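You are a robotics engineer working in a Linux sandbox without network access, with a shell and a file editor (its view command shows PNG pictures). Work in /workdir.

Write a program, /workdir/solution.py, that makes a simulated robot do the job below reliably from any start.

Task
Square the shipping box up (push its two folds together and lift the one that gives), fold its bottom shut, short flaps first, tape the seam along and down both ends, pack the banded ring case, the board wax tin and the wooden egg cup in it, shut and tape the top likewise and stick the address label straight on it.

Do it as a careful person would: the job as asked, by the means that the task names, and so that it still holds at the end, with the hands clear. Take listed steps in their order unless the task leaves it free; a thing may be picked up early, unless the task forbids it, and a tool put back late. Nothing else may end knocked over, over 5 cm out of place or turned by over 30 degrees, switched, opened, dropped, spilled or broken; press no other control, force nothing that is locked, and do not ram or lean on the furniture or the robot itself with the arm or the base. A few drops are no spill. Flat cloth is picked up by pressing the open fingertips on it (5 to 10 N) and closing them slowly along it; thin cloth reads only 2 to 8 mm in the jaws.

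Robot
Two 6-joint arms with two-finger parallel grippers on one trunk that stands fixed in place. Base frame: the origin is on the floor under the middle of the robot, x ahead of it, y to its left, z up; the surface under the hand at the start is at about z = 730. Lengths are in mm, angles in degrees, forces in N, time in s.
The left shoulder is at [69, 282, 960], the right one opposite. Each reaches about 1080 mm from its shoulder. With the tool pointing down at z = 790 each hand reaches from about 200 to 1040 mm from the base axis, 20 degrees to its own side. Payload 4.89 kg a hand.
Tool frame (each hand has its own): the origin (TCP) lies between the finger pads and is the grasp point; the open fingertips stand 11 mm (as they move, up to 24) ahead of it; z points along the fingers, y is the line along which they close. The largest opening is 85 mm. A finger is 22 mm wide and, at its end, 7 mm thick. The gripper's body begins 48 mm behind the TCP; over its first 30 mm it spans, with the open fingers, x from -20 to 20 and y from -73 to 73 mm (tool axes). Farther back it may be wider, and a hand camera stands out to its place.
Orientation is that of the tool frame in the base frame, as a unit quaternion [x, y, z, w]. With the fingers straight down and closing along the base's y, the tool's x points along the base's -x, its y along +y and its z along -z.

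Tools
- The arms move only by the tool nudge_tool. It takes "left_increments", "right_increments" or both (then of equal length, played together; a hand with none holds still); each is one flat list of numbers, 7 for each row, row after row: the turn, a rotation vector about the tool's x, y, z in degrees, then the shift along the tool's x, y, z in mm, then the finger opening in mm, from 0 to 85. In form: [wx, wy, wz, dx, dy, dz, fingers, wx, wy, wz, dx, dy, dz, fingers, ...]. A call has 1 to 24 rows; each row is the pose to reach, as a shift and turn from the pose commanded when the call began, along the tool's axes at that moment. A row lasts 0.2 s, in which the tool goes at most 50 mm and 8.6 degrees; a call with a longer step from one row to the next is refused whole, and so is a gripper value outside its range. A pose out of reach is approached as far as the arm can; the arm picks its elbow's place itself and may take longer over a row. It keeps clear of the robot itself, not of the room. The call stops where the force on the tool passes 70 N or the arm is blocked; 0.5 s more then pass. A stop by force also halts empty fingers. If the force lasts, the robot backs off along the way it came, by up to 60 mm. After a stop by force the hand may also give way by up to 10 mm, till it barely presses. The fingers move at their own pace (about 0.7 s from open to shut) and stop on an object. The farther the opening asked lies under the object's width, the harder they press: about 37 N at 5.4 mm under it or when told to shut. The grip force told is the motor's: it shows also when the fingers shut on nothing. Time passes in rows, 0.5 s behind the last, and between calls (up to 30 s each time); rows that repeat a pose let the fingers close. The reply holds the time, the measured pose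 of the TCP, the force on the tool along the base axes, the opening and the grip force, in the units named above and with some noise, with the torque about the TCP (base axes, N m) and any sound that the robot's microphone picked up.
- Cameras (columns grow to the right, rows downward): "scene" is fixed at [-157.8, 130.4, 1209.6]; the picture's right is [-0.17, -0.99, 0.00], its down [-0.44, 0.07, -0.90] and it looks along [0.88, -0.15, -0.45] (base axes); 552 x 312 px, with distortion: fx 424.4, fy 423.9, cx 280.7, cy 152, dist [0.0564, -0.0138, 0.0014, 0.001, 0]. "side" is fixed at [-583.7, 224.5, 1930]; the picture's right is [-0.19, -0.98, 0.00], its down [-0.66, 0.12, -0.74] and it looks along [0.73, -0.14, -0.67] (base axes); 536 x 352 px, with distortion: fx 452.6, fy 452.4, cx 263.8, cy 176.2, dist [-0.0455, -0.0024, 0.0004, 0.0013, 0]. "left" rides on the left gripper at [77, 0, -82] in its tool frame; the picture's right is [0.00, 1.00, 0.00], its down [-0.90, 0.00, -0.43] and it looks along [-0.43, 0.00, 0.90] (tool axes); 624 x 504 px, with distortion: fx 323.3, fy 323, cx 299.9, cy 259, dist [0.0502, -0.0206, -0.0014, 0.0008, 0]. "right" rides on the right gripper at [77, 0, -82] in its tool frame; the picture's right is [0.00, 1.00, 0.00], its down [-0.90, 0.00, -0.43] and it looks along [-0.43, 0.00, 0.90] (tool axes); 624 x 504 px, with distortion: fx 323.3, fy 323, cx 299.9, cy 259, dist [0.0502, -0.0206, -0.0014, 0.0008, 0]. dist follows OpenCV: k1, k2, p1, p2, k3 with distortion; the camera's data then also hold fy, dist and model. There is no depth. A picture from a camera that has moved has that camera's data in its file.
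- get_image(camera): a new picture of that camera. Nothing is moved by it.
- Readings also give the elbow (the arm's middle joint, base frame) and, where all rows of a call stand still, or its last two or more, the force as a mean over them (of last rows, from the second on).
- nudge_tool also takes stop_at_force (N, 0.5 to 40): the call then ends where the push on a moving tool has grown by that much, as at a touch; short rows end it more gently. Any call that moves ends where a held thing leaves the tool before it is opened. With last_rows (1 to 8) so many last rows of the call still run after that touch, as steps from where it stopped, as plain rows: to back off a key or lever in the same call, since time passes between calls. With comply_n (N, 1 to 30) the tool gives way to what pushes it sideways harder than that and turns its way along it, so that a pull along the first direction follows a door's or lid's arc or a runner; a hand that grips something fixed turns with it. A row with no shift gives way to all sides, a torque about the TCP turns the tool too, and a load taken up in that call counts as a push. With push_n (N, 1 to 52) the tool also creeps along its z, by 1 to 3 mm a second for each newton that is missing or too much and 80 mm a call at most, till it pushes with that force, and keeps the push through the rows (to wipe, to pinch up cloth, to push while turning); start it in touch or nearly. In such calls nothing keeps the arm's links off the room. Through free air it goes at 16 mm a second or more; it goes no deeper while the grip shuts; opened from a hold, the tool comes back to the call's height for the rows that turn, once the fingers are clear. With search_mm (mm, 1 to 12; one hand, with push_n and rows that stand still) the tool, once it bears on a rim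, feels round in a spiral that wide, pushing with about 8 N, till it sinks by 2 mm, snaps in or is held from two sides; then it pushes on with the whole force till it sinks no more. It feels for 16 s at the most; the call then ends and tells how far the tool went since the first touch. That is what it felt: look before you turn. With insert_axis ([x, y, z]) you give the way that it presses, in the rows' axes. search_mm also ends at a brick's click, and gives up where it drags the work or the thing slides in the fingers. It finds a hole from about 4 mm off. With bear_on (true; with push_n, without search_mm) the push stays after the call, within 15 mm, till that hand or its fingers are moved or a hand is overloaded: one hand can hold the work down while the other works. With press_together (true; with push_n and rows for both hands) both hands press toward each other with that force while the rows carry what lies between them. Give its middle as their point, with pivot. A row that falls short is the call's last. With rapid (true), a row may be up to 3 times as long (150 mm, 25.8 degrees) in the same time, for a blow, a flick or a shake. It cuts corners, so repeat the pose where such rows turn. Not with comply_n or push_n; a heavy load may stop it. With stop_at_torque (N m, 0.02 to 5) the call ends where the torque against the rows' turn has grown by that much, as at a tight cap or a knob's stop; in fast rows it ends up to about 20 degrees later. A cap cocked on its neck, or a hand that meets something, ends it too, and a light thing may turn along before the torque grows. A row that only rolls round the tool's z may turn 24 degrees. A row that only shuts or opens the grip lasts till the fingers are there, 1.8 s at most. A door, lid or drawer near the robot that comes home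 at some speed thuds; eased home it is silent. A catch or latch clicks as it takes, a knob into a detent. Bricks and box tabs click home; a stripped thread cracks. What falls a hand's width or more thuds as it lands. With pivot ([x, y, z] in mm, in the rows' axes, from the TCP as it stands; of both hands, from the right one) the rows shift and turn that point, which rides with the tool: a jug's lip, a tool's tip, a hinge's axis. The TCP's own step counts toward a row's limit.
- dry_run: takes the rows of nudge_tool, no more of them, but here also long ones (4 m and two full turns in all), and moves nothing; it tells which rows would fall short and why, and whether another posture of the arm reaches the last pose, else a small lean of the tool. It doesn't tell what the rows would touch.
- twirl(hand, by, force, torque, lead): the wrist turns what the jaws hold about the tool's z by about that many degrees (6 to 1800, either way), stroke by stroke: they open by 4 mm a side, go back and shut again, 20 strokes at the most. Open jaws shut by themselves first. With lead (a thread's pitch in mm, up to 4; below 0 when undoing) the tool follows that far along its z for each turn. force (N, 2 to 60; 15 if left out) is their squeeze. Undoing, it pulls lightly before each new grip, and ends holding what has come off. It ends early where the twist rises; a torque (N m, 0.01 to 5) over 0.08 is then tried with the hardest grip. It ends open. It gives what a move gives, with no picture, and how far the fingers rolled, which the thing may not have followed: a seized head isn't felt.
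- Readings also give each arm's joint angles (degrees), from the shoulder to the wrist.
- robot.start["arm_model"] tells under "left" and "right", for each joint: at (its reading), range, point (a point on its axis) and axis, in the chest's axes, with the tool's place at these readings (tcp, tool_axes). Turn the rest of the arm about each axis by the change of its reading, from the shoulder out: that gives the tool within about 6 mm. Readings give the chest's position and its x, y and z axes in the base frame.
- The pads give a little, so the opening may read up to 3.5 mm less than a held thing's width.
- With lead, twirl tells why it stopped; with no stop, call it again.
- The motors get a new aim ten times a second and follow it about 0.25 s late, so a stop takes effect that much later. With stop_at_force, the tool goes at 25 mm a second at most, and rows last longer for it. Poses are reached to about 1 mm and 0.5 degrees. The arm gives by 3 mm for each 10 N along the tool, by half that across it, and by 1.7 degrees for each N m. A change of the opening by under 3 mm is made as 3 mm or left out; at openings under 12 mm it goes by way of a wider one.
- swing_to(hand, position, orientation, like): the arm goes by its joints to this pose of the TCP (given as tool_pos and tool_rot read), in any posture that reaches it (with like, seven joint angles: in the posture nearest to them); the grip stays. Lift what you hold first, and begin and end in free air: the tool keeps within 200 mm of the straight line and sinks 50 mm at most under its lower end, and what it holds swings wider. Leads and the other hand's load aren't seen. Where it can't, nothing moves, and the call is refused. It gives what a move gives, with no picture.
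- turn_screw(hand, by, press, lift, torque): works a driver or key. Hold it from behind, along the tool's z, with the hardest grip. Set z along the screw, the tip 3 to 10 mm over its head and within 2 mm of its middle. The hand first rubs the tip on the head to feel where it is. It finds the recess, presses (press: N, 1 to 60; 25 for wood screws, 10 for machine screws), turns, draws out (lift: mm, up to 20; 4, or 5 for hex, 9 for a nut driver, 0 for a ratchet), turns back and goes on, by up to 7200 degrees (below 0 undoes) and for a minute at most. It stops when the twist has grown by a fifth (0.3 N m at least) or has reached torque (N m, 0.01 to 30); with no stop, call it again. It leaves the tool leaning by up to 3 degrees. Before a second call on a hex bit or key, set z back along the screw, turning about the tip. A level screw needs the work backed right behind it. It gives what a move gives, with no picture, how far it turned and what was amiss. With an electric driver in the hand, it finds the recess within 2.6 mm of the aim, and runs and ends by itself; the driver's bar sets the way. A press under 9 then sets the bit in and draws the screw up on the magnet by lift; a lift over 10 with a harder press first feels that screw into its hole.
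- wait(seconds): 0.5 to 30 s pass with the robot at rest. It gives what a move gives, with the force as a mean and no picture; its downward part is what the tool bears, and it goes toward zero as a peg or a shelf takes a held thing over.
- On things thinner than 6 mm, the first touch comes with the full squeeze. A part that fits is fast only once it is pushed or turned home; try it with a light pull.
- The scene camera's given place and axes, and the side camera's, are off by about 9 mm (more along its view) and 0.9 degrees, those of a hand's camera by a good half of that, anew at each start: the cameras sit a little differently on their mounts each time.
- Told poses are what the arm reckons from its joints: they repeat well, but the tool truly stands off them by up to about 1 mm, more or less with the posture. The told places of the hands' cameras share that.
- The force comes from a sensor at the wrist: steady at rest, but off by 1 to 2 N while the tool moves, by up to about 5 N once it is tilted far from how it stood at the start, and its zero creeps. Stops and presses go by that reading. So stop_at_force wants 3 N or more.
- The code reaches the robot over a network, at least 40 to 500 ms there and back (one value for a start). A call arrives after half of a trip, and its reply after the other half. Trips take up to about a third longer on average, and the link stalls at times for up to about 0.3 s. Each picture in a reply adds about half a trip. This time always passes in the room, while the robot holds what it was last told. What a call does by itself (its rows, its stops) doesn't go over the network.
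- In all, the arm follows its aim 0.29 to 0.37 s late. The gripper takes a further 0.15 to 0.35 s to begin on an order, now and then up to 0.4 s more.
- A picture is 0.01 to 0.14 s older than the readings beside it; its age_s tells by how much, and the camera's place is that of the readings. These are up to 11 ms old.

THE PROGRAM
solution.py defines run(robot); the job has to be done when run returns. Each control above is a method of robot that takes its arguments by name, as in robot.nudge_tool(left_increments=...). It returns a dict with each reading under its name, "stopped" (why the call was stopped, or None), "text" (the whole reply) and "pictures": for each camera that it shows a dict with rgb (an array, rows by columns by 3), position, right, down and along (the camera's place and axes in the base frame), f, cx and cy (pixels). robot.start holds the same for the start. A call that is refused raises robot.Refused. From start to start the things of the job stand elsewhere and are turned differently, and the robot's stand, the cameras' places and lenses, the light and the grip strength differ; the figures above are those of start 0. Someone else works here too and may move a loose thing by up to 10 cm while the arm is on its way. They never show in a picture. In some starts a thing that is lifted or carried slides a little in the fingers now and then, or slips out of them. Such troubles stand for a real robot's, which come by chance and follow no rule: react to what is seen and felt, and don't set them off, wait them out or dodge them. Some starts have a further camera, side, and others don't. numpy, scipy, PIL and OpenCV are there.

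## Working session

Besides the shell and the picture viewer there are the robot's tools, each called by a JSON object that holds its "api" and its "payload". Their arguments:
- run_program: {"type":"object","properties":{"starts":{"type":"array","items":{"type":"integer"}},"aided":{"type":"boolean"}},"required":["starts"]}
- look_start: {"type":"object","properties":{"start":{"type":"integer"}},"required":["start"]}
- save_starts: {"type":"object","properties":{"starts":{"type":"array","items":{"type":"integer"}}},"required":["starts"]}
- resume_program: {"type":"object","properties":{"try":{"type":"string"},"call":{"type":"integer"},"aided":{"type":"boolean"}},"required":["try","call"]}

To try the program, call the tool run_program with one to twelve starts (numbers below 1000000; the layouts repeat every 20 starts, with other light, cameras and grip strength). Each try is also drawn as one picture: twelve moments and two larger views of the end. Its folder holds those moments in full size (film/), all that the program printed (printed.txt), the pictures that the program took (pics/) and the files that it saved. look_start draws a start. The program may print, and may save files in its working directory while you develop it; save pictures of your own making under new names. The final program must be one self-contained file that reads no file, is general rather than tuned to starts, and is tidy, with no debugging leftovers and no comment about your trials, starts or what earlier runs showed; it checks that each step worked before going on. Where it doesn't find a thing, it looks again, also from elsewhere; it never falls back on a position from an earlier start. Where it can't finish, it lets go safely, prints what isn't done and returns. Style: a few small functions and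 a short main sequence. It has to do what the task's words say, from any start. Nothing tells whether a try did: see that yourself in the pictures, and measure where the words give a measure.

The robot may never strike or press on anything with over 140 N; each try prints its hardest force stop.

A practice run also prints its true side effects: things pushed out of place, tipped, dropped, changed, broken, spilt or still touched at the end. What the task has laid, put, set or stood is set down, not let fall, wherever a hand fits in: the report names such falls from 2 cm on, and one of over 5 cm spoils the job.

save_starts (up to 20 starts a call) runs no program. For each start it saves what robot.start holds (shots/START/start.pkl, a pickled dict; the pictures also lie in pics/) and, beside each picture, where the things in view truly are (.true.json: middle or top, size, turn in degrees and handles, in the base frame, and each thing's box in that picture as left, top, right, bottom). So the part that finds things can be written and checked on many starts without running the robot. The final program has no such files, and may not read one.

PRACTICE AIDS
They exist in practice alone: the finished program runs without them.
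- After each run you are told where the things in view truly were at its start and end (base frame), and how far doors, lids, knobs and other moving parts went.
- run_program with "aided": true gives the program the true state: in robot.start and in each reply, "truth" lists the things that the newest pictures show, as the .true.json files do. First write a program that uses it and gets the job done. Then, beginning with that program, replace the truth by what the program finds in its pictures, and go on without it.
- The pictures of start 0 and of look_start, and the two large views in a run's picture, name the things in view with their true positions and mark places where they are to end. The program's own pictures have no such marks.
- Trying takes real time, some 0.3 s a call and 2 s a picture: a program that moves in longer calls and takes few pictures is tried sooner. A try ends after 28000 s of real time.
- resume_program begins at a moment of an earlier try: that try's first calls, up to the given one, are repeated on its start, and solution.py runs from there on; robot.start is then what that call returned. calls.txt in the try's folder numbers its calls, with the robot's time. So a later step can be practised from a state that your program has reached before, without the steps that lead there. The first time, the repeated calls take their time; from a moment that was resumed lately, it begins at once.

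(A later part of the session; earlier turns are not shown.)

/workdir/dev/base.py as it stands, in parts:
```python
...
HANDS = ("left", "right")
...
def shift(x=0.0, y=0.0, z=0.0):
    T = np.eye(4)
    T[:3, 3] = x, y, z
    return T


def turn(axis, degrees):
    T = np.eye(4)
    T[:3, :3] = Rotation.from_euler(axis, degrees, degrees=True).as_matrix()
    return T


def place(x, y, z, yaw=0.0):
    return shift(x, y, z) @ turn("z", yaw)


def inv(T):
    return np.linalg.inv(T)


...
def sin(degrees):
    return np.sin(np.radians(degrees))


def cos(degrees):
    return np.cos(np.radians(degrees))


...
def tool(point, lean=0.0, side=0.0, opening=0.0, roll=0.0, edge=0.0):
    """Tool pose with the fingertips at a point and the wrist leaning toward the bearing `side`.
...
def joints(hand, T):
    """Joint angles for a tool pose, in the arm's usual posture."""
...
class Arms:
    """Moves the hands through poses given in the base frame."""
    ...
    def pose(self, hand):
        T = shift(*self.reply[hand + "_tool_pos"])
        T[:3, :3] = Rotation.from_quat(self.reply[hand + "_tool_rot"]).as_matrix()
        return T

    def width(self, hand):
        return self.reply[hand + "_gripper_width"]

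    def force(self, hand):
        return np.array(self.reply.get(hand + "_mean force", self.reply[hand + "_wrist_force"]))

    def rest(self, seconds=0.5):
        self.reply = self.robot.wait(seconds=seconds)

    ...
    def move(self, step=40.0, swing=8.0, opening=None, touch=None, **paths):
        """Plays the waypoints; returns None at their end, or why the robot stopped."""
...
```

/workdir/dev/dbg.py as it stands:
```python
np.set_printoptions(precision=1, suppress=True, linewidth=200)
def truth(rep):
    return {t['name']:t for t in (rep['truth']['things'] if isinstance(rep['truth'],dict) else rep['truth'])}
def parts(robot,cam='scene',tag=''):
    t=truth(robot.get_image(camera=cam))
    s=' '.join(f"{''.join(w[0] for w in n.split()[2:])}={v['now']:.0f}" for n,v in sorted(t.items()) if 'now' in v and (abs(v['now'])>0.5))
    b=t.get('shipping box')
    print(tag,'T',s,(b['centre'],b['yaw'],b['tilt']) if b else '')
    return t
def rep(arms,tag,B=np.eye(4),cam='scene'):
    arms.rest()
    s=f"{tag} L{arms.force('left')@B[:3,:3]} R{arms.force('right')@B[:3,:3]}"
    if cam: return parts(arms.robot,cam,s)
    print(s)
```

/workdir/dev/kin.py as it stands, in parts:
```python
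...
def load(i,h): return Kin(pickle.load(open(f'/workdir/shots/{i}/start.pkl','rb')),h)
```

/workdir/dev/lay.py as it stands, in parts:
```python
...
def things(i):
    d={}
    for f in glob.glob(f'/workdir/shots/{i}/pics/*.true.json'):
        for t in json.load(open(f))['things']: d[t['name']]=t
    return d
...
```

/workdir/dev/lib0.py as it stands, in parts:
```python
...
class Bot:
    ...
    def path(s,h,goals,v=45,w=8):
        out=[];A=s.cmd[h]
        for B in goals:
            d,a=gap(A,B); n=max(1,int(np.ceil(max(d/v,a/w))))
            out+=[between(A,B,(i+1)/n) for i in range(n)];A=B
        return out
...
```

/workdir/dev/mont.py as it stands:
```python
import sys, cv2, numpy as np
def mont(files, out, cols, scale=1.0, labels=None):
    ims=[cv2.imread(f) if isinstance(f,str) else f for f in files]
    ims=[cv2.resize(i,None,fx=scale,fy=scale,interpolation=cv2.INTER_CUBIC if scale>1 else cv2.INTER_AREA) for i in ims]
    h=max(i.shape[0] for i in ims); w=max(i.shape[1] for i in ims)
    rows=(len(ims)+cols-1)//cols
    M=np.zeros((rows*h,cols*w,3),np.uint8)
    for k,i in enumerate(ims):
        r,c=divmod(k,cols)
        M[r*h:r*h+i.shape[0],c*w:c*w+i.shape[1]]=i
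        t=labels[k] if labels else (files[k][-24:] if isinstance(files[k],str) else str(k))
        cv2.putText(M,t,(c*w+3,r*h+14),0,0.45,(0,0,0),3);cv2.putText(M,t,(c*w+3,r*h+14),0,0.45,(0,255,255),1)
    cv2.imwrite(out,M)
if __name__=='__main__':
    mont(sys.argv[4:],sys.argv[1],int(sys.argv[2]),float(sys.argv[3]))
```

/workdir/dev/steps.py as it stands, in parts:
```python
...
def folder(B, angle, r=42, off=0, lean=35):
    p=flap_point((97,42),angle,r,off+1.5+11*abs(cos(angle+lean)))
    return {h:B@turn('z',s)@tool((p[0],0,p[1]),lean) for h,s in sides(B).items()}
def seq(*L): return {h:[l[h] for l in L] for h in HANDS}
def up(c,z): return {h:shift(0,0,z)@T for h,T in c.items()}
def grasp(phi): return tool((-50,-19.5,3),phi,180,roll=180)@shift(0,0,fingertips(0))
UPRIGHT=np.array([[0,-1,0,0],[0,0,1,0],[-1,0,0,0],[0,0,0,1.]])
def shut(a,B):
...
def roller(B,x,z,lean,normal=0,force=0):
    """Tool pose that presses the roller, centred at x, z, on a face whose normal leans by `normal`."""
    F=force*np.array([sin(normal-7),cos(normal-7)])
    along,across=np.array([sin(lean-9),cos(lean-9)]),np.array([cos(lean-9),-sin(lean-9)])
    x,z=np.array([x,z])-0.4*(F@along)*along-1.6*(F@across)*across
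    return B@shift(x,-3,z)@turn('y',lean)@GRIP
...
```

{"api": "resume_program", "payload": {"try": "035_start7", "call": 333, "aided": true}}

```text
start 7: the program ran to its end; ended at 666 s after 77 calls; force stops 0; side effects: none; picture: runs/037_start7/film.png
truly, at the start (base frame, mm): shipping box middle [640.0, 17.0, 732.0], turned -60.0 degrees; banded ring case middle [872.0, -371.0, 748.0], turned -71.0 degrees; shipping box inside top [606.0, -3.0, 798.0], turned -60.0 degrees; board wax tin middle [480.0, 115.0, 744.0], turned 84.0 degrees; wooden egg cup middle [539.0, 216.0, 750.0], turned 129.0 degrees; address label middle [680.0, 264.0, 805.0], turned -22.0 degrees; label feeder middle [681.0, 267.0, 767.0], turned -22.0 degrees; shipping box back bottom flap middle [637.0, -135.0, 740.0], turned to 0.0 degrees (shut 90.0, open 0.0); shipping box right bottom flap middle [656.0, -159.0, 734.0], turned to -0.0 degrees (shut 90.0, open 0.0); shipping box left wall middle [625.0, 43.0, 738.0], turned to 2.0 degrees (shut 90.0, open 0.0); shipping box left bottom flap middle [560.0, 5.0, 738.0], turned to 0.0 degrees (shut 90.0, open 0.0); shipping box left top flap middle [690.0, 81.0, 738.0], turned to 0.0 degrees (shut 90.0, open 0.0); shipping box back wall middle [705.0, -95.0, 740.0], turned to 178.0 degrees (shut 90.0, open 0.0); shipping box right wall middle [721.0, -122.0, 734.0], turned to 2.0 degrees (shut 90.0, open 0.0); shipping box front bottom flap middle [572.0, -23.0, 732.0], turned to 0.0 degrees (shut 90.0, open 0.0); shipping box front top flap middle [708.0, 57.0, 732.0], turned to 0.0 degrees (shut 90.0, open 0.0)
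truly, at the end (base frame, mm): shipping box middle [687.0, -32.0, 777.0], turned -46.0 degrees; banded ring case middle [664.0, -116.0, 756.0], turned -100.0 degrees; shipping box inside top [639.0, -79.0, 738.0], turned -46.0 degrees; board wax tin middle [626.0, -30.0, 751.0], turned 82.0 degrees; wooden egg cup middle [601.0, -89.0, 757.0], turned 116.0 degrees; address label middle [680.0, 264.0, 805.0], turned -22.0 degrees; shipping box back top flap middle [596.0, -130.0, 856.0], turned to 1.3 degrees (shut 90.0, open 0.0); shipping box left top flap middle [574.0, -13.0, 852.0], turned to 1.3 degrees (shut 90.0, open 0.0); shipping box front top flap middle [687.0, -32.0, 856.0], turned to -0.7 degrees (shut 90.0, open 0.0); shipping box right top flap middle [709.0, -150.0, 852.0], turned to -0.0 degrees (shut 90.0, open 0.0); shipping box back wall middle [595.0, -130.0, 777.0], turned to 92.6 degrees (shut 90.0, open 0.0); shipping box left wall middle [573.0, -12.0, 777.0], turned to 87.4 degrees (shut 90.0, open 0.0); shipping box right wall middle [709.0, -150.0, 777.0], turned to 87.4 degrees (shut 90.0, open 0.0); shipping box left bottom flap middle [597.0, -35.0, 736.0], turned to 89.8 degrees (shut 90.0, open 0.0); shipping box back bottom flap middle [619.0, -107.0, 732.0], turned to 90.2 degrees (shut 90.0, open 0.0); shipping box front bottom flap middle [663.0, -56.0, 732.0], turned to 90.2 degrees (shut 90.0, open 0.0)
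truly, parts that move: shipping box back bottom flap turns from 90 (shut) to 0 (open) degrees: 0 at the start, 0 to 90.2 on the way, 90.2 at the end; shipping box right bottom flap turns from 90 (shut) to 0 (open) degrees: -0 at the start, -0 to 89.9 on the way, 89.9 at the end; shipping box left wall turns from 90 (shut) to 0 (open) degrees: 2 at the start, 2 to 87.4 on the way, 87.4 at the end; shipping box left bottom flap turns from 90 (shut) to 0 (open) degrees: 0 at the start, 0 to 89.9 on the way, 89.8 at the end; shipping box left top flap turns from 90 (shut) to 0 (open) degrees: 0 at the start, 0 to 1.3 on the way, 1.3 at the end; shipping box back wall turns from 90 (shut) to 0 (open) degrees: 178 at the start, 92.6 to 178 on the way, 92.6 at the end; shipping box right wall turns from 90 (shut) to 0 (open) degrees: 2 at the start, 2 to 87.4 on the way, 87.4 at the end; shipping box front bottom flap turns from 90 (shut) to 0 (open) degrees: 0 at the start, 0 to 90.2 on the way, 90.2 at the end
3 0.3 0.1] R[-0.2  0.5 -0.5]
50 L[0.2 0.3 0.1] R[-0.2  0.7 -0.4]
15 L[0.3 0.3 0.1] R[-0.4  0.4 -0.3]
touch at 0.6709406752549967
open L[0.3 0.3 0.1] R[ 0.2 -0.3  2.4] T bbf=90 btf=1 bw=93 fbf=90 ftf=-1 lbf=90 lw=87 rbf=90 rw=87 ([687.0, -32.0, 777.0], -46.0, 90)
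out L[ 0.4  0.5 -0. ] R[-0.1  0.5 -1.1] T bbf=90 btf=1 bw=93 fbf=90 ftf=-1 ltf=1 lw=87 rbf=90 rw=87 ([687.0, -32.0, 777.0], -46.0, 90)
{'shipping box': (array([-3.3, 67.1, 47. ]), -46.0, 90), 'banded ring case': (array([41.2, -7.8, 26. ]), -100.0, 0), 'shipping box inside': (array([-2.8, -0. ,  8. ]), -46.0, None), 'board wax tin': (array([-252.8,   20.3,   14. ]), 84.0, 0), 'wooden egg cup': (array([-284.5,  132.9,   20. ]), 129.0, 0), 'address label': (array([-221.1,  267.7,   75. ]), -22.0, 0)}
[ 30.   30.2 116.3 143.2 107.7 -79.5] [ 32.9  54.9  59.9  97.9 104.4 -76. ]
grip 55.5 17.6
100 L[ 1.4  0.2 -0.1] R[ 0.1 -0.   0.1]
50 L[1.  0.3 0. ] R[ 0.1 -0.   0.1]
15 L[ 1.2  0.1 -0.4] R[ 0.2 -0.   0.1]
touch at -0.5434269599547861
open L[1.1 0.2 0.3] R[0.1 0.  0. ] T bbf=90 btf=1 bw=93 fbf=90 ftf=-1 lbf=90 ltf=1 lw=87 rbf=90 rw=87 ([687.0, -32.0, 777.0], -46.0, 90)
out L[ 1.6  0.4 -0.3] R[-0.1 -0.2 -0.1] T bbf=90 btf=1 bw=93 fbf=90 ftf=-1 lbf=90 ltf=1 lw=87 rw=87 ([687.0, -32.0, 777.0], -46.0, 90)
{'shipping box': (array([-3.3, 67.1, 47. ]), -46.0, 90), 'banded ring case': (array([41.2, -7.8, 26. ]), -100.0, 0), 'shipping box inside': (array([-2.8, -0. ,  8. ]), -46.0, None), 'board wax tin': (array([-47.1,  24.6,  21. ]), 82.0, 0), 'wooden egg cup': (array([-284.5,  132.9,   20. ]), 129.0, 0), 'address label': (array([-221.1,  267.7,   75. ]), -22.0, 0)}
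[  3.1  27.1 114.4 131.1  80.5  42.3] [ 28.4  48.3  74.4 115.9  77.7  60.6]
grip 45.5 18.4
100 L[0.5 0.2 0.6] R[ 0.3  0.4 -0.3]
50 L[0.4 0.1 0.6] R[ 0.3  0.5 -0.3]
15 L[0.4 0.3 0.8] R[ 0.3  0.5 -0.3]
touch at 3.0744732938858306
open L[0.7 0.4 0.9] R[ 0.3  0.7 -0.2] T bbf=90 btf=1 bw=93 fbf=90 ftf=-1 lbf=90 ltf=1 lw=87 rbf=90 rw=87 ([687.0, -32.0, 777.0], -46.0, 90)
out L[0.3 0.3 0.2] R[ 0.4  0.5 -0.1] T bbf=90 btf=1 bw=93 fbf=90 ftf=-1 lbf=90 ltf=1 lw=87 rw=87 ([687.0, -32.0, 777.0], -46.0, 90)
{'shipping box': (array([-3.3, 67.1, 47. ]), -46.0, 90), 'banded ring case': (array([41.2, -7.8, 26. ]), -100.0, 0), 'shipping box inside': (array([-2.8, -0. ,  8. ]), -46.0, None), 'board wax tin': (array([-47.1,  24.6,  21. ]), 82.0, 0), 'wooden egg cup': (array([-22. , -34.3,  27. ]), 116.0, 9), 'address label': (array([-221.1,  267.7,   75. ]), -22.0, 0)}
```

```bash
cd /workdir; head -9 runs/037_start7/printed.txt | cut -c1-220; f=(runs/037_start7/pics/*[t].png); python3 dev/mont.py tmp/a.png 4 0.62 ${f[@]}; tail -2 runs/037_start7/calls.txt
```

```text
[ -3.   58.4 106.8 228.4  69.3 -10.2]
65 0 14.693586354692798 [ 1.8 -2.3  0.8] [0.04, 0.14, 0.48]
[ -3.7  65.3 103.4 242.4  67.2 173.5]
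75 180 23.544455397219735 [ 1.9 -3.2  0.8] [0.02, 0.03, 0.6]
[  -0.6   55.7   65.9  127.8  106.9 -110.5] [ 23.8  41.5  91.7 134.4 112.  -56.4]
grip 50.0 18.1
100 L[0.3 0.3 0.1] R[-0.2  0.5 -0.5]
50 L[0.2 0.3 0.1] R[-0.2  0.7 -0.4]
15 L[0.3 0.3 0.1] R[-0.4  0.4 -0.3]
409 665.8 s wait
410 665.9 s get_image
```

View /workdir/tmp/a.png

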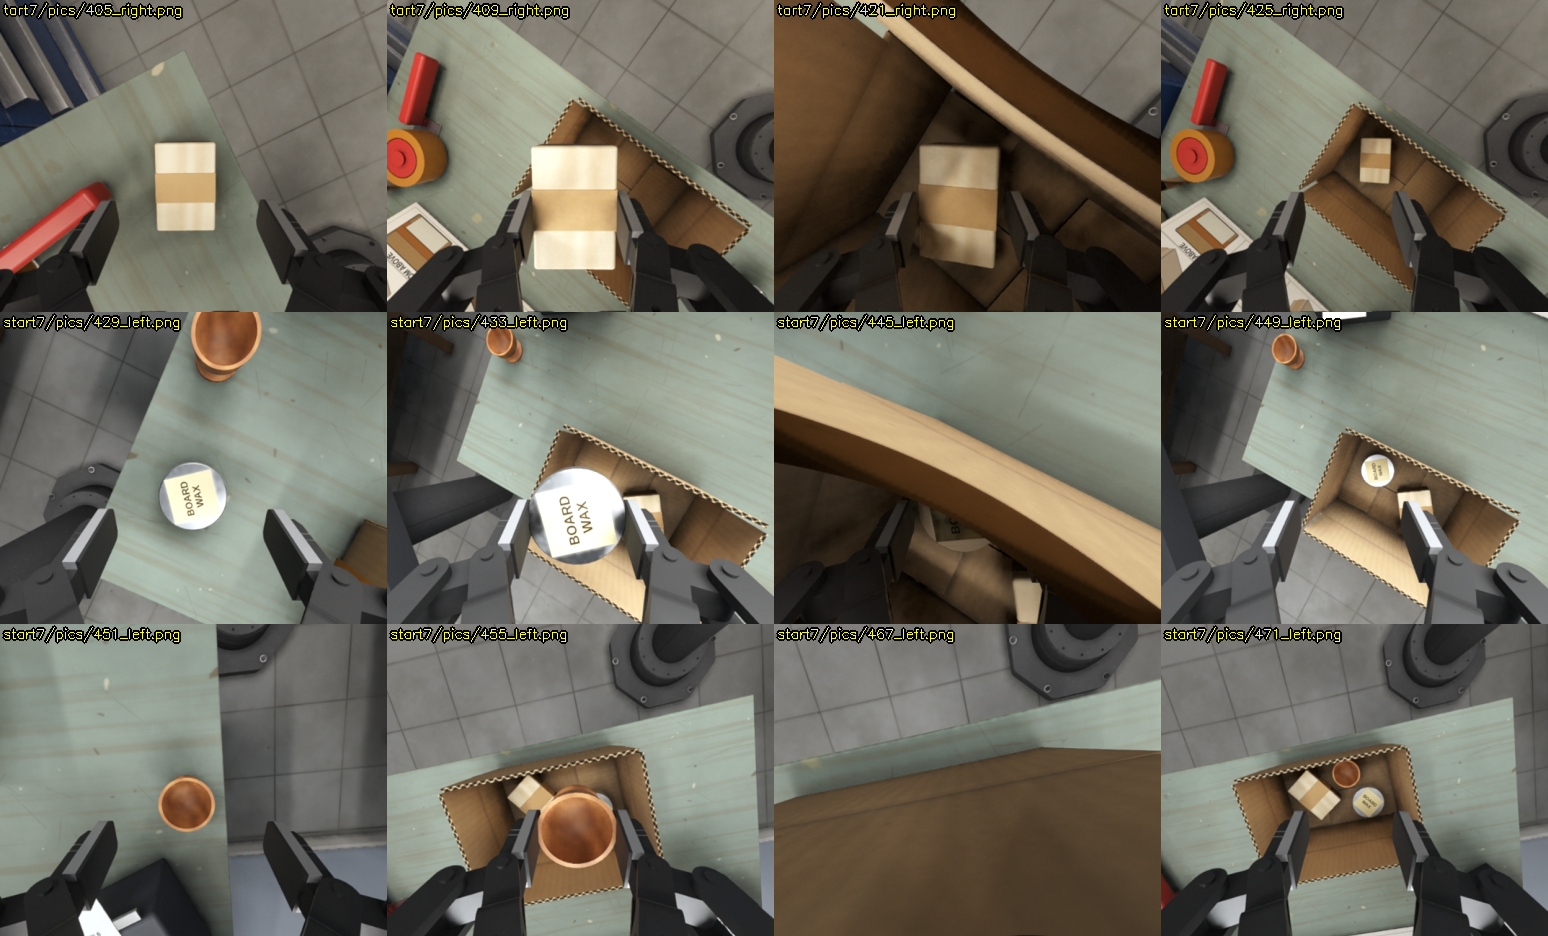

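```bash
cd /workdir; ls runs/002_start12/pics/*.png | head -20; python3 - <<'E'
import sys; sys.path.insert(0,'dev')
import glob,json
for f in sorted(glob.glob('runs/00[23]*/pics/*.json'))+sorted(glob.glob('shots/*/pics/*left.json')):
    if 'true' in f: continue
    c=json.load(open(f))
    if 'runs' in f: print(f,[round(v) for v in c['position']],[round(v,2) for v in c['along']])
E
```

```text
runs/002_start12/pics/000_left.png
runs/002_start12/pics/000_right.png
runs/002_start12/pics/000_scene.png
runs/002_start12/pics/000_side.png
runs/002_start12/pics/003_right.png
runs/002_start12/pics/005_right.png
runs/002_start12/pics/008_right.png
runs/002_start12/pics/012_left.png
runs/002_start12/pics/014_left.png
runs/002_start12/pics/016_left.png
runs/002_start12/pics/000_left.json [596, 336, 1114] [0.43, -0.0, -0.9]
runs/002_start12/pics/000_right.json [625, -253, 1062] [0.43, -0.0, -0.9]
runs/002_start12/pics/000_scene.json [393, -52, 1692] [0.3, 0.1, -0.95]
runs/002_start12/pics/000_side.json [-342, 145, 1522] [0.82, -0.1, -0.56]
runs/002_start12/pics/003_right.json [816, -219, 1066] [0.28, -0.0, -0.96]
runs/002_start12/pics/005_right.json [850, -300, 980] [0.24, 0.21, -0.95]
runs/002_start12/pics/008_right.json [852, -291, 979] [0.24, 0.2, -0.95]
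runs/002_start12/pics/012_left.json [724, -51, 1034] [0.56, 0.67, -0.49]
runs/002_start12/pics/014_left.json [712, 91, 994] [0.54, 0.64, -0.55]
runs/002_start12/pics/016_left.json [850, -25, 993] [0.54, 0.64, -0.55]
runs/003_start12/pics/000_left.json [596, 336, 1114] [0.43, -0.0, -0.9]
runs/003_start12/pics/000_right.json [625, -253, 1062] [0.43, -0.0, -0.9]
runs/003_start12/pics/000_scene.json [393, -52, 1692] [0.3, 0.1, -0.95]
runs/003_start12/pics/000_side.json [-342, 145, 1522] [0.82, -0.1, -0.56]
runs/003_start12/pics/003_left.json [529, 198, 987] [0.26, 0.18, -0.95]
runs/003_start12/pics/007_left.json [390, 101, 897] [0.72, 0.5, -0.48]
runs/003_start12/pics/011_left.json [358, 321, 918] [0.83, -0.45, -0.34]
runs/003_start12/pics/016_right.json [825, -349, 961] [0.31, 0.29, -0.9]
runs/003_start12/pics/018_right.json [825, -349, 841] [0.32, 0.29, -0.9]
runs/003_start12/pics/022_right.json [824, -350, 991] [0.32, 0.29, -0.9]
runs/003_start12/pics/024_right.json [650, -276, 1032] [0.01, 0.43, -0.9]
runs/003_start12/pics/026_left.json [630, 19, 1150] [0.1, -0.2, -0.98]
runs/003_start12/pics/030_left.json [480, 9, 1011] [0.93, -0.17, -0.33]
runs/003_start12/pics/034_left.json [650, 199, 1031] [-0.0, -0.94, -0.34]
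runs/003_start12/pics/037_left.json [760, 109, 1100] [-0.49, -0.57, -0.66]
```

```bash
cd /workdir; python3 dev/mont.py tmp/a.png 2 1.2 runs/002_start12/pics/016_left.png runs/003_start12/pics/003_left.png runs/003_start12/pics/007_left.png runs/003_start12/pics/011_left.png
```

```text
(no output)
```

View /workdir/tmp/a.png

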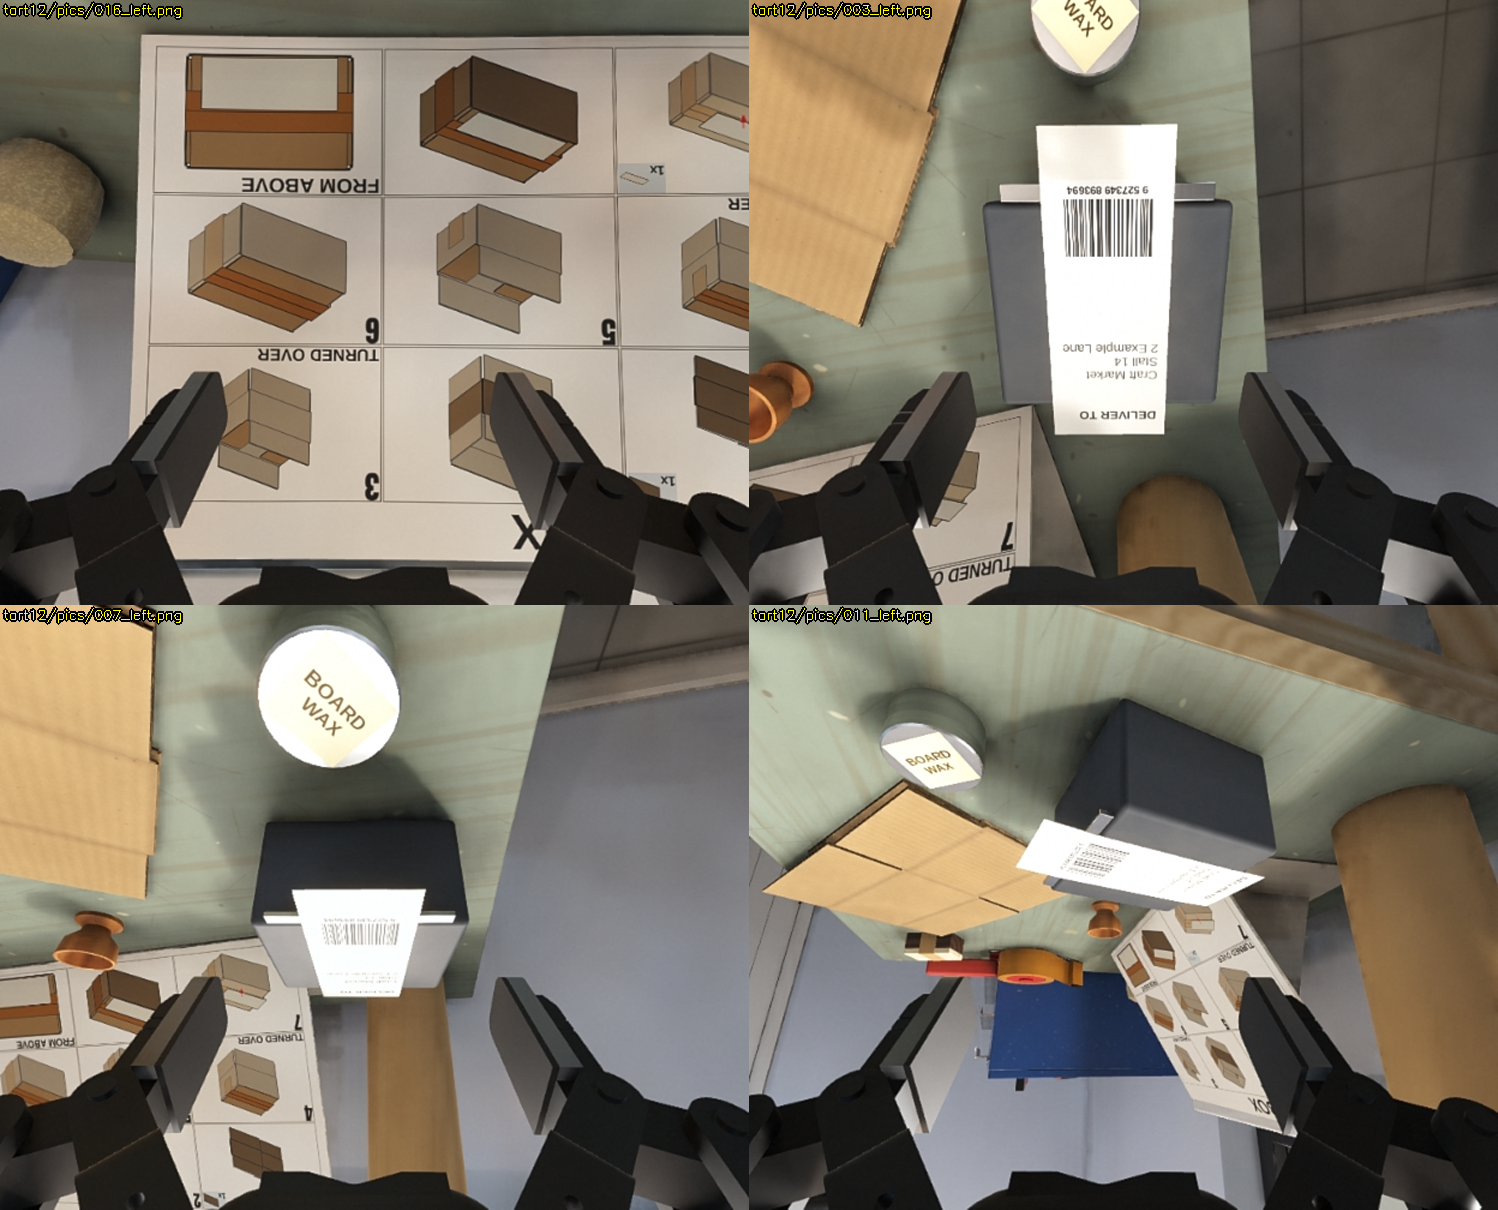

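```bash
cd /workdir; cat > tmp/scan3.py <<'E'
import sys; sys.path.insert(0,'dev')
exec(open('dev/base.py').read()); exec(open('dev/dbg.py').read()); exec(open('dev/steps.py').read())
import lay
np.set_printoptions(precision=0,suppress=True,linewidth=200)
def rng(tag,Q): print(tag,np.min(Q,0),np.max(Q,0))
for h in HANDS:
  for lean in (50,60):
    for roll in (90,-90):
        Q=[];P=[]
        for i in range(20):
            d=lay.things(i); l=d['address label']; r=lay.roll(i)
            L=place(*l['centre'],l['yaw']+90)
            Q.append(joints(h,L@tool((-66,0,0),lean,180,0,roll)))
            S=place(*r[:2],730,-45)@place(230,-450,95,0 if h=='left' else 180)
            P.append(joints(h,S@tool((-66,0,5),lean,180,0,roll)))
        rng(f'{h} {lean} {roll} pick',Q); rng('             lay',P)
for phi in (44,50):
    GRIP=UPRIGHT@shift(-141.5,50.5,0)@grasp(phi)
    for zc in (111.5,47):
        for x,z,lean in ((-135,-14,-30),(-112,45,-30),(-98,58,8),(0,58,8),(96,58,30),(110,45,63),(110,-14,63),(220,-14,55)):
            rng(f'{phi} {zc} {x,z,lean}',[joints('right',roller(place(*lay.roll(i)[:2],730,-45)@place(230,-450,zc,180),x,z,lean)) for i in range(20)])
E
python3 tmp/scan3.py
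```

```text
left 50 90 pick [ 21.  33.  96. 133. 134. -35.] [ 48.  42. 131. 189. 140.   7.]
             lay [  15.   36.  110.  199.   67. -111.] [ 40.  42. 128. 213.  87. -93.]
left 50 -90 pick [  21.   33.   96.  133.  134. -173.] [ 48.  42. 131. 189. 140. 177.]
             lay [ 15.  36. 110. 199.  67.  69.] [ 40.  42. 128. 213.  87.  87.]
left 60 90 pick [ 24.  38.  94. 129. 144. -38.] [ 51.  47. 129. 201. 150.  13.]
             lay [  13.   44.  111.  216.   62. -108.] [ 40.  48. 129. 232.  86. -92.]
left 60 -90 pick [  24.   38.   94.  129.  144. -178.] [ 51.  47. 129. 201. 150. 179.]
             lay [ 13.  44. 111. 216.  62.  72.] [ 40.  48. 129. 232.  86.  88.]
right 50 90 pick [ 28.  40.  84. 183.  61.  62.] [ 46.  56. 129. 219.  98.  97.]
             lay [ -8.  38.  37.  62.  53. -64.] [  6.  64.  88.  84.  63. -51.]
right 50 -90 pick [  28.   40.   84.  183.   61. -118.] [ 46.  56. 129. 219.  98. -83.]
             lay [ -8.  38.  37.  62.  53. 116.] [  6.  64.  88.  84.  63. 129.]
right 60 90 pick [ 27.  48.  85. 199.  55.  66.] [ 46.  60. 129. 237. 100.  96.]
             lay [ -9.  43.  23.  45.  49. -70.] [  5.  73.  82.  73.  60. -59.]
right 60 -90 pick [  27.   48.   85.  199.   55. -114.] [ 46.  60. 129. 237. 100. -84.]
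             lay [ -9.  43.  23.  45.  49. 110.] [  5.  73.  82.  73.  60. 121.]
44 111.5 (-135, -14, -30) [-25.  23.  69. 115.  37. -61.] [ -7.  45. 103. 136.  39. -32.]
44 111.5 (-112, 45, -30) [-25.  16.  69. 109.  37. -60.] [ -6.  40. 102. 132.  39. -30.]
44 111.5 (-98, 58, 8) [-12.  -6.  93. 152.  57. -49.] [ 10.  22. 123. 161.  71. -30.]
44 111.5 (0, 58, 8) [ -2. -13. 100. 156.  63. -40.] [ 20.  17. 130. 164.  77. -24.]
44 111.5 (96, 58, 30) [ 28. -10. 105. 173.  97. -33.] [ 44.  18. 136. 180. 110. -23.]
44 111.5 (110, 45, 63) [ 52.  23.  98. 197. 134. -51.] [ 67.  40. 132. 217. 147. -39.]
44 111.5 (110, -14, 63) [ 52.  34.  98. 203. 134. -51.] [ 67.  47. 132. 227. 147. -39.]
44 111.5 (220, -14, 55) [ 60.  26.  93. 183. 137. -35.] [ 75.  44. 127. 204. 149. -18.]
44 47 (-135, -14, -30) [-25.  28.  71. 122.  37. -61.] [ -7.  49. 106. 144.  39. -32.]
44 47 (-112, 45, -30) [-25.  21.  73. 118.  37. -60.] [ -6.  43. 107. 140.  39. -30.]
44 47 (-98, 58, 8) [-12.  -0.  97. 164.  57. -49.] [ 10.  26. 129. 171.  71. -30.]
44 47 (0, 58, 8) [ -2.  -6. 104. 169.  63. -40.] [ 20.  21. 136. 175.  77. -24.]
44 47 (96, 58, 30) [ 28.  -1. 109. 183.  97. -33.] [ 44.  24. 141. 193. 110. -23.]
44 47 (110, 45, 63) [ 52.  35.  98. 204. 134. -51.] [ 67.  47. 132. 227. 147. -39.]
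44 47 (110, -14, 63) [ 52.  45.  97. 209. 134. -51.] [ 67.  54. 131. 236. 147. -39.]
44 47 (220, -14, 55) [ 60.  36.  92. 190. 137. -35.] [ 75.  50. 127. 213. 149. -18.]
50 111.5 (-135, -14, -30) [-24.  23.  62. 107.  42. -63.] [ -7.  46.  99. 125.  42. -37.]
50 111.5 (-112, 45, -30) [-23.  17.  62. 102.  42. -61.] [ -5.  41.  97. 120.  42. -35.]
50 111.5 (-98, 58, 8) [ -9.  -6.  89. 145.  63. -49.] [ 12.  22. 120. 152.  75. -31.]
50 111.5 (0, 58, 8) [  0. -13.  96. 148.  68. -40.] [ 21.  17. 126. 155.  80. -24.]
50 111.5 (96, 58, 30) [ 31. -10. 101. 163. 102. -31.] [ 45.  18. 132. 171. 113. -20.]
50 111.5 (110, 45, 63) [ 53.  21.  96. 185. 140. -46.] [ 68.  40. 130. 206. 151. -29.]
50 111.5 (110, -14, 63) [ 53.  31.  96. 191. 140. -46.] [ 68.  46. 131. 216. 151. -29.]
50 111.5 (220, -14, 55) [ 61.  24.  90. 169. 141. -29.] [ 76.  42. 124. 190. 150.  -7.]
50 47 (-135, -14, -30) [-24.  28.  66. 115.  42. -63.] [ -7.  49. 102. 132.  42. -37.]
50 47 (-112, 45, -30) [-23.  22.  67. 110.  42. -61.] [ -5.  44. 102. 128.  42. -35.]
50 47 (-98, 58, 8) [ -9.  -1.  94. 155.  63. -49.] [ 12.  25. 126. 162.  75. -31.]
50 47 (0, 58, 8) [  0.  -7. 101. 160.  68. -40.] [ 21.  21. 132. 165.  80. -24.]
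50 47 (96, 58, 30) [ 31.  -2. 105. 172. 102. -31.] [ 45.  23. 138. 183. 113. -20.]
50 47 (110, 45, 63) [ 53.  32.  96. 192. 140. -46.] [ 68.  46. 131. 217. 151. -29.]
50 47 (110, -14, 63) [ 53.  42.  95. 197. 140. -46.] [ 68.  53. 129. 225. 151. -29.]
50 47 (220, -14, 55) [ 61.  33.  90. 176. 141. -29.] [ 76.  49. 125. 199. 150.  -7.]
```

```bash
cd /workdir; cat > dev/e25.py <<'E'
GRIP=UPRIGHT@shift(-141.5,50.5,0)@grasp(50)
def tape(a,B,skew):
    def P(x,z,lean,normal=0,force=0):
        C=B@shift(x,0,z)
        return C@turn('z',skew*abs(sin(normal)))@inv(C)@roller(B,x,z,lean,normal,force)
    def where(): 
        T=inv(B)@a.pose('right')@inv(GRIP); return T[:3,3], round(float(np.degrees(np.arctan2(T[0,2],T[0,0]))),1)
    a.move(right=[P(-170,90,-20,-90),P(-135,-12,-25,-90)],step=20,swing=6); a.rest(); F0=a.force('right')
    def R(tag,cam=None):
        a.rest(); F=(a.force('right')-F0)@B[:3,:3]; print(f"{tag} {where()} F{F} L{a.force('left')@B[:3,:3]}")
        if cam: parts(a.robot,cam)
        return F
    a.robot.get_image(camera='right')
    W=-110
    a.move(right=P(W,-12,-25,-90,3),step=3); F=R('touch')
    W+=np.clip(F[0]+3,-5,5)*1.2
    a.move(right=P(W,-12,-25,-90,7),step=3); F=R('press')
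    a.move(right=P(W,42,-25,-90,7),step=4); R('up')
    a.move(right=[P(W+12+12*sin(s),45+13*cos(s),5+s*.33,s,8) for s in range(-90,1,10)]+[P(-70,58.5,8,0,10)],step=4,swing=4); F=R('top','scene')
    hold=lambda z,x=0: B@tool((x,-56,z),40,-90,85,edge=11)
    on=P(-70,58.5,8,0,10)
    a.move(left=shift(0,0,10)@a.aim['left'],right=on,step=4)
    a.move(left=[shift(0,0,20)@a.aim['left'],hold(75)],opening=85,step=20)
    a.move(left=[hold(35),hold(35,3)],right=on,step=5); R('held')
    a.move(right=[P(20,58.5,8,0,10),P(W+206,58.5,30,0,10)],step=7,swing=4); R('top')
    W+=220
    for s0 in (0,30,60):
        a.move(right=[P(W-12+12*sin(s),46.5+12*cos(s),30+s*.37,s,7) for s in range(s0+10,s0+31,10)],step=4,swing=4); R('corner')
    a.move(right=P(W,33,63,90,7),step=4,swing=4); F=R('down')
    W+=np.clip(F[0]-7,-5,5)*.9
    a.move(right=P(W,33,63,90,7),step=4,swing=4); F=R('down')
    a.move(right=P(W,-12,63,90,7),step=4,swing=4); R('down','scene')
    a.move(right=[P(135,-12,63,90),P(225,-12,55,90)],step=7,swing=4); R('away','right')
    a.move(left=[hold(60),hold(80),B@tool((150,-110,70),35,-60,85)],step=10); R('look','left')
def run(robot):
    a=Arms(robot)
    B=place(641,-81,777,134)
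    a.move(opening=0,**seq(up(folder(B,0,off=25),120)))
    shut(a,B)
    G=place(1014,-206,757,56)
    a.move(right=[shift(-100,-60,230)@G@grasp(50),shift(0,0,120)@G@grasp(50)],opening=50); a.move(right=G@grasp(50),step=15); rep(a,'at gun',cam=None)
    a.move(right=G@grasp(50),opening=0); print(a.width('right'));rep(a,'gripped',cam=None); robot.get_image(camera='right')
    a.move(right=[shift(0,0,150)@G@grasp(50),shift(-100,-60,230)@G@grasp(50)],step=20); robot.get_image(camera='right')
    tape(a,B,2.7)
    a.move(left=[shift(0,60,120)@a.aim['left'],tool((600,250,1050),0,90,85)],right=shift(0,0,170)@a.aim['right'],step=25)
    a.move(right=[roller(B,0,200,20),shift(-100,-60,230)@G@grasp(50),shift(0,0,120)@G@grasp(50)],step=25,swing=6)
    a.move(right=shift(0,0,25)@G@grasp(50),step=20)
    a.move(right=G@grasp(50),step=4); rep(a,'down',cam=None)
    a.move(right=G@grasp(50),opening=50)
    a.move(right=[shift(0,0,120)@G@grasp(50),shift(-100,-60,230)@G@grasp(50)],step=25); rep(a,'end')
E
cat dev/base.py dev/dbg.py dev/steps.py dev/e25.py > solution.py
```

```text
(no output)
```

{"api": "resume_program", "payload": {"try": "037_start7", "call": 410, "aided": true}}

```text
start 7: the program ran to its end; ended at 863 s after 108 calls; force stops 0; side effects: none; picture: runs/038_start7/film.png
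truly, at the start (base frame, mm): shipping box middle [640.0, 17.0, 732.0], turned -60.0 degrees; banded ring case middle [872.0, -371.0, 748.0], turned -71.0 degrees; shipping box inside top [606.0, -3.0, 798.0], turned -60.0 degrees; board wax tin middle [480.0, 115.0, 744.0], turned 84.0 degrees; wooden egg cup middle [539.0, 216.0, 750.0], turned 129.0 degrees; address label middle [680.0, 264.0, 805.0], turned -22.0 degrees; label feeder middle [681.0, 267.0, 767.0], turned -22.0 degrees; shipping box back bottom flap middle [637.0, -135.0, 740.0], turned to 0.0 degrees (shut 90.0, open 0.0); shipping box right bottom flap middle [656.0, -159.0, 734.0], turned to -0.0 degrees (shut 90.0, open 0.0); shipping box left wall middle [625.0, 43.0, 738.0], turned to 2.0 degrees (shut 90.0, open 0.0); shipping box left bottom flap middle [560.0, 5.0, 738.0], turned to 0.0 degrees (shut 90.0, open 0.0); shipping box left top flap middle [690.0, 81.0, 738.0], turned to 0.0 degrees (shut 90.0, open 0.0); shipping box back wall middle [705.0, -95.0, 740.0], turned to 178.0 degrees (shut 90.0, open 0.0); shipping box right wall middle [721.0, -122.0, 734.0], turned to 2.0 degrees (shut 90.0, open 0.0); shipping box front bottom flap middle [572.0, -23.0, 732.0], turned to 0.0 degrees (shut 90.0, open 0.0); shipping box front top flap middle [708.0, 57.0, 732.0], turned to 0.0 degrees (shut 90.0, open 0.0)
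truly, at the end (base frame, mm): shipping box middle [688.0, -35.0, 777.0], turned -43.0 degrees; banded ring case middle [670.0, -119.0, 756.0], turned -97.0 degrees; wooden egg cup middle [606.0, -95.0, 756.0], turned 124.0 degrees; address label middle [680.0, 264.0, 805.0], turned -22.0 degrees; red tape gun middle [1018.0, -204.0, 759.0], turned 56.0 degrees; label feeder middle [681.0, 267.0, 767.0], turned -22.0 degrees; wrapping paper roll middle [796.0, 399.0, 855.0], turned -45.0 degrees; shipping box right wall middle [716.0, -151.0, 777.0], turned to 87.3 degrees (shut 90.0, open 0.0); shipping box right top flap middle [690.0, -130.0, 819.0], turned to 90.0 degrees (shut 90.0, open 0.0); shipping box left top flap middle [599.0, -41.0, 819.0], turned to 90.0 degrees (shut 90.0, open 0.0); shipping box back top flap middle [624.0, -112.0, 823.0], turned to 90.3 degrees (shut 90.0, open 0.0); shipping box front top flap middle [665.0, -59.0, 823.0], turned to 90.3 degrees (shut 90.0, open 0.0); shipping box left wall middle [574.0, -19.0, 777.0], turned to 87.3 degrees (shut 90.0, open 0.0); shipping box back wall middle [601.0, -136.0, 777.0], turned to 92.7 degrees (shut 90.0, open 0.0); shipping box back bottom flap middle [624.0, -112.0, 732.0], turned to 90.0 degrees (shut 90.0, open 0.0); shipping box front bottom flap middle [665.0, -59.0, 732.0], turned to 90.0 degrees (shut 90.0, open 0.0)
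truly, parts that move: shipping box back bottom flap turns from 90 (shut) to 0 (open) degrees: 0 at the start, 0 to 90.2 on the way, 90 at the end; shipping box right bottom flap turns from 90 (shut) to 0 (open) degrees: -0 at the start, -0 to 89.9 on the way, 89.7 at the end; shipping box left wall turns from 90 (shut) to 0 (open) degrees: 2 at the start, 2 to 87.4 on the way, 87.3 at the end; shipping box left bottom flap turns from 90 (shut) to 0 (open) degrees: 0 at the start, 0 to 89.9 on the way, 89.7 at the end; shipping box left top flap turns from 90 (shut) to 0 (open) degrees: 0 at the start, 0 to 115.7 on the way, 90 at the end; shipping box back wall turns from 90 (shut) to 0 (open) degrees: 178 at the start, 92.6 to 178 on the way, 92.7 at the end; shipping box right wall turns from 90 (shut) to 0 (open) degrees: 2 at the start, 2 to 87.4 on the way, 87.3 at the end; shipping box front bottom flap turns from 90 (shut) to 0 (open) degrees: 0 at the start, 0 to 90.2 on the way, 90 at the end
687.0, -32.0, 777.0], -45.0, 90)
90 L[-0.9 -0.1  4.5] R[-0.9 -7.1 14.9] T bbf=90 btf=91 bw=93 fbf=90 ftf=-1 lbf=90 ltf=116 rbf=90 rtf=117 rw=87 ([687.0, -32.0, 777.0], -45.0, 90)
left up L[-0.6 -0.3 -0.6] R[-0.7 -6.2 16.2] T bbf=90 btf=90 bw=93 fbf=90 ftf=-1 lbf=90 ltf=90 rbf=90 rtf=90 rw=87 ([687.0, -32.0, 777.0], -45.0, 90)
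both L[ 2.5  1.1 19.7] R[-1.2 -1.2 15.6] T btf=90 bw=93 fbf=90 ftf=90 lbf=90 ltf=90 lw=87 rbf=90 rtf=90 rw=87 ([684.0, -33.0, 777.0], -44.0, 90)
right off L[ 3.2  1.8 20. ] R[-2.2 -0.1  0.4] T bbf=90 btf=90 bw=93 fbf=90 ftf=90 lbf=90 ltf=90 lw=87 rbf=90 rtf=90 ([684.0, -33.0, 777.0], -44.0, 90)
at gun L[-3.3  0.7 19.9] R[ 1.7 -3.6  3.5]
23.3
gripped L[-3.2  0.6 19.8] R[ 0.1 -1.4  3. ]
touch (array([-111.3,   -3.4,  -12.1]), -23.8) F[-4.8 -0.1  0. ] L[ 3.1  2.  20.2]
press (array([-111. ,   -3.4,  -11.4]), -23.2) F[-6.5 -0.7 -0.7] L[ 3.3  2.  20.2]
up (array([-110.7,   -2.9,   42.8]), -23.2) F[-5.4 -0.3 -1.2] L[ 3.3  2.  20.2]
top (array([-69.1,  -4.4,  62.2]), 8.2) F[-1.7 -0.5 14.8] L[ 2.2  1.9 19.6]
 T bbf=90 btf=90 bw=93 fbf=90 ftf=90 lbf=90 ltf=90 lw=87 rtf=90 ([684.0, -33.0, 777.0], -44.0, 90)
held (array([-68.1,  -4.6,  62.4]), 8.0) F[-1.3 -0.5 14.8] L[-3.4  3.7 27.7]
top (array([95.4, -3.9, 61.4]), 31.4) F[-1.6 -0.6 13.3] L[-3.   3.6 25.6]
corner (array([108. ,  -3.1,  54.5]), 39.9) F[ 3.9 -0.2  4.8] L[-2.8  3.7 25.7]
corner (array([108.4,  -3.5,  53.8]), 51.3) F[ 7.1 -0.6  8.8] L[-3.2  3.6 25.4]
corner (array([108. ,  -4.1,  54.4]), 63.1) F[ 9.4  0.1 10.3] L[-3.5  3.5 25.1]
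down (array([109.1,  -4. ,  52.1]), 64.7) F[21.6  1.4 23.9] L[-4.1  2.9 24.1]
down (array([109.4,  -4. ,  51.8]), 65.4) F[13.9  0.4 21. ] L[-3.5  3.1 24.4]
down (array([108.4,  -3.3,  -8.9]), 62.7) F[ 0.3 -0.8  0.1] L[-5.4  3.3 23.2]
 T btf=90 fbf=90 ftf=90 lbf=90 ltf=90 lw=87 rbf=90 rtf=90 rw=87 ([689.0, -35.0, 777.0], -43.0, 90)
away (array([224.8,  -3.7, -10.6]), 55.0) F[-0.3 -0.7 -0.1] L[-5.1  3.1 23.3]
 T btf=90 fbf=90 ftf=90 lbf=90 ltf=90 lw=87 rbf=90 rtf=90 rw=87 ([689.0, -35.0, 777.0], -43.0, 90)
STOPPED stopped in row 4 (left hand): the held thing left the tool; the commanded pose is now the measured one
look (array([224.8,  -3.8, -10.9]), 55.0) F[-0.  -0.4 -0.2] L[0.5 0.7 0.6]
 T bbf=90 btf=90 bw=93 fbf=90 ftf=90 ltf=90 lw=87 rtf=90 rw=87 ([688.0, -35.0, 777.0], -43.0, 90)
down L[ 0.2 -0.1 -0.1] R[ 1.9 -2.4 -3.2]
end L[ 0.5 -0.1 -0.1] R[ 2.1 -2.4  0.3] T bbf=90 btf=90 bw=93 fbf=90 ftf=90 ltf=90 lw=87 rtf=90 rw=87 ([688.0, -35.0, 777.0], -43.0, 90)
```

```bash
cd /workdir; head -12 runs/038_start7/printed.txt | cut -c1-200; ls runs/038_start7/pics/*t.png; f=(runs/038_start7/pics/*t.png); g=(runs/038_start7/pics/*scene.png); python3 dev/mont.py tmp/a.png 3 0.8 ${f[@]} ${g[@]: -3}; tail -2 runs/038_start7/calls.txt
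```

```text
short L[ 1.   0.4 -0.4] R[-0.1  0.5 -1.2] T bbf=90 btf=1 bw=93 ftf=-1 lbf=90 ltf=60 lw=87 rbf=90 rtf=61 rw=87 ([686.0, -32.0, 777.0], -45.0, 90)
clamp L[ 8.8 -1.7 -0.1] R[-8.   2.3 -2. ] T bbf=90 bw=93 fbf=90 ftf=-1 lbf=90 ltf=60 lw=87 rbf=90 rtf=61 rw=87 ([687.0, -32.0, 778.0], -46.0, 90)
edge L[ 1.2 -0.1 -0.2] R[-0.6  0.1  1.1] T bbf=90 btf=1 bw=93 fbf=90 ftf=-1 ltf=60 lw=87 rbf=90 rtf=61 rw=87 ([687.0, -32.0, 777.0], -45.0, 90)
[-45.4  68.3 111.6   1. ]
pinned L[ 1.2 -0.1 -0.2] R[-0.2  0.6  6.7] T bbf=90 btf=1 bw=93 fbf=90 ftf=-1 ltf=60 lw=87 rbf=90 rtf=61 rw=87 ([687.0, -32.0, 777.0], -45.0, 90)
held L[ 0.1 -0.2  5.6] R[-0.4  0.1  6.5] T bbf=90 btf=1 bw=93 fbf=90 ftf=-1 lbf=90 ltf=115 rbf=90 rtf=117 rw=87 ([687.0, -32.0, 777.0], -45.0, 90)
20 L[-0.3 -0.4  5. ] R[-1.1  3.2  7.5] T bbf=90 btf=20 bw=93 fbf=90 ftf=-1 lbf=90 ltf=116 rbf=90 rtf=117 rw=87 ([687.0, -32.0, 777.0], -45.0, 90)
45 L[-0.2 -0.3  5. ] R[-1.2  0.8  6.7] T bbf=90 btf=45 bw=93 fbf=90 ftf=-1 lbf=90 ltf=116 rbf=90 rtf=117 rw=87 ([687.0, -32.0, 777.0], -45.0, 90)
65 L[-0.4 -0.2  4.9] R[-2.8 -0.4  7.8] T bbf=90 btf=65 bw=93 fbf=90 ftf=-1 lbf=90 ltf=116 rbf=90 rtf=117 rw=87 ([687.0, -32.0, 777.0], -45.0, 90)
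90 L[-0.9 -0.1  4.5] R[-0.9 -7.1 14.9] T bbf=90 btf=91 bw=93 fbf=90 ftf=-1 lbf=90 ltf=116 rbf=90 rtf=117 rw=87 ([687.0, -32.0, 777.0], -45.0, 90)
left up L[-0.6 -0.3 -0.6] R[-0.7 -6.2 16.2] T bbf=90 btf=90 bw=93 fbf=90 ftf=-1 lbf=90 ltf=90 rbf=90 rtf=90 rw=87 ([687.0, -32.0, 777.0], -45.0, 90)
both L[ 2.5  1.1 19.7] R[-1.2 -1.2 15.6] T btf=90 bw=93 fbf=90 ftf=90 lbf=90 ltf=90 lw=87 rbf=90 rtf=90 rw=87 ([684.0, -33.0, 777.0], -44.0, 90)
runs/038_start7/pics/472_left.png
runs/038_start7/pics/527_right.png
runs/038_start7/pics/529_right.png
runs/038_start7/pics/533_right.png
runs/038_start7/pics/567_right.png
runs/038_start7/pics/571_left.png
517 862.5 s wait
518 862.6 s get_image
```

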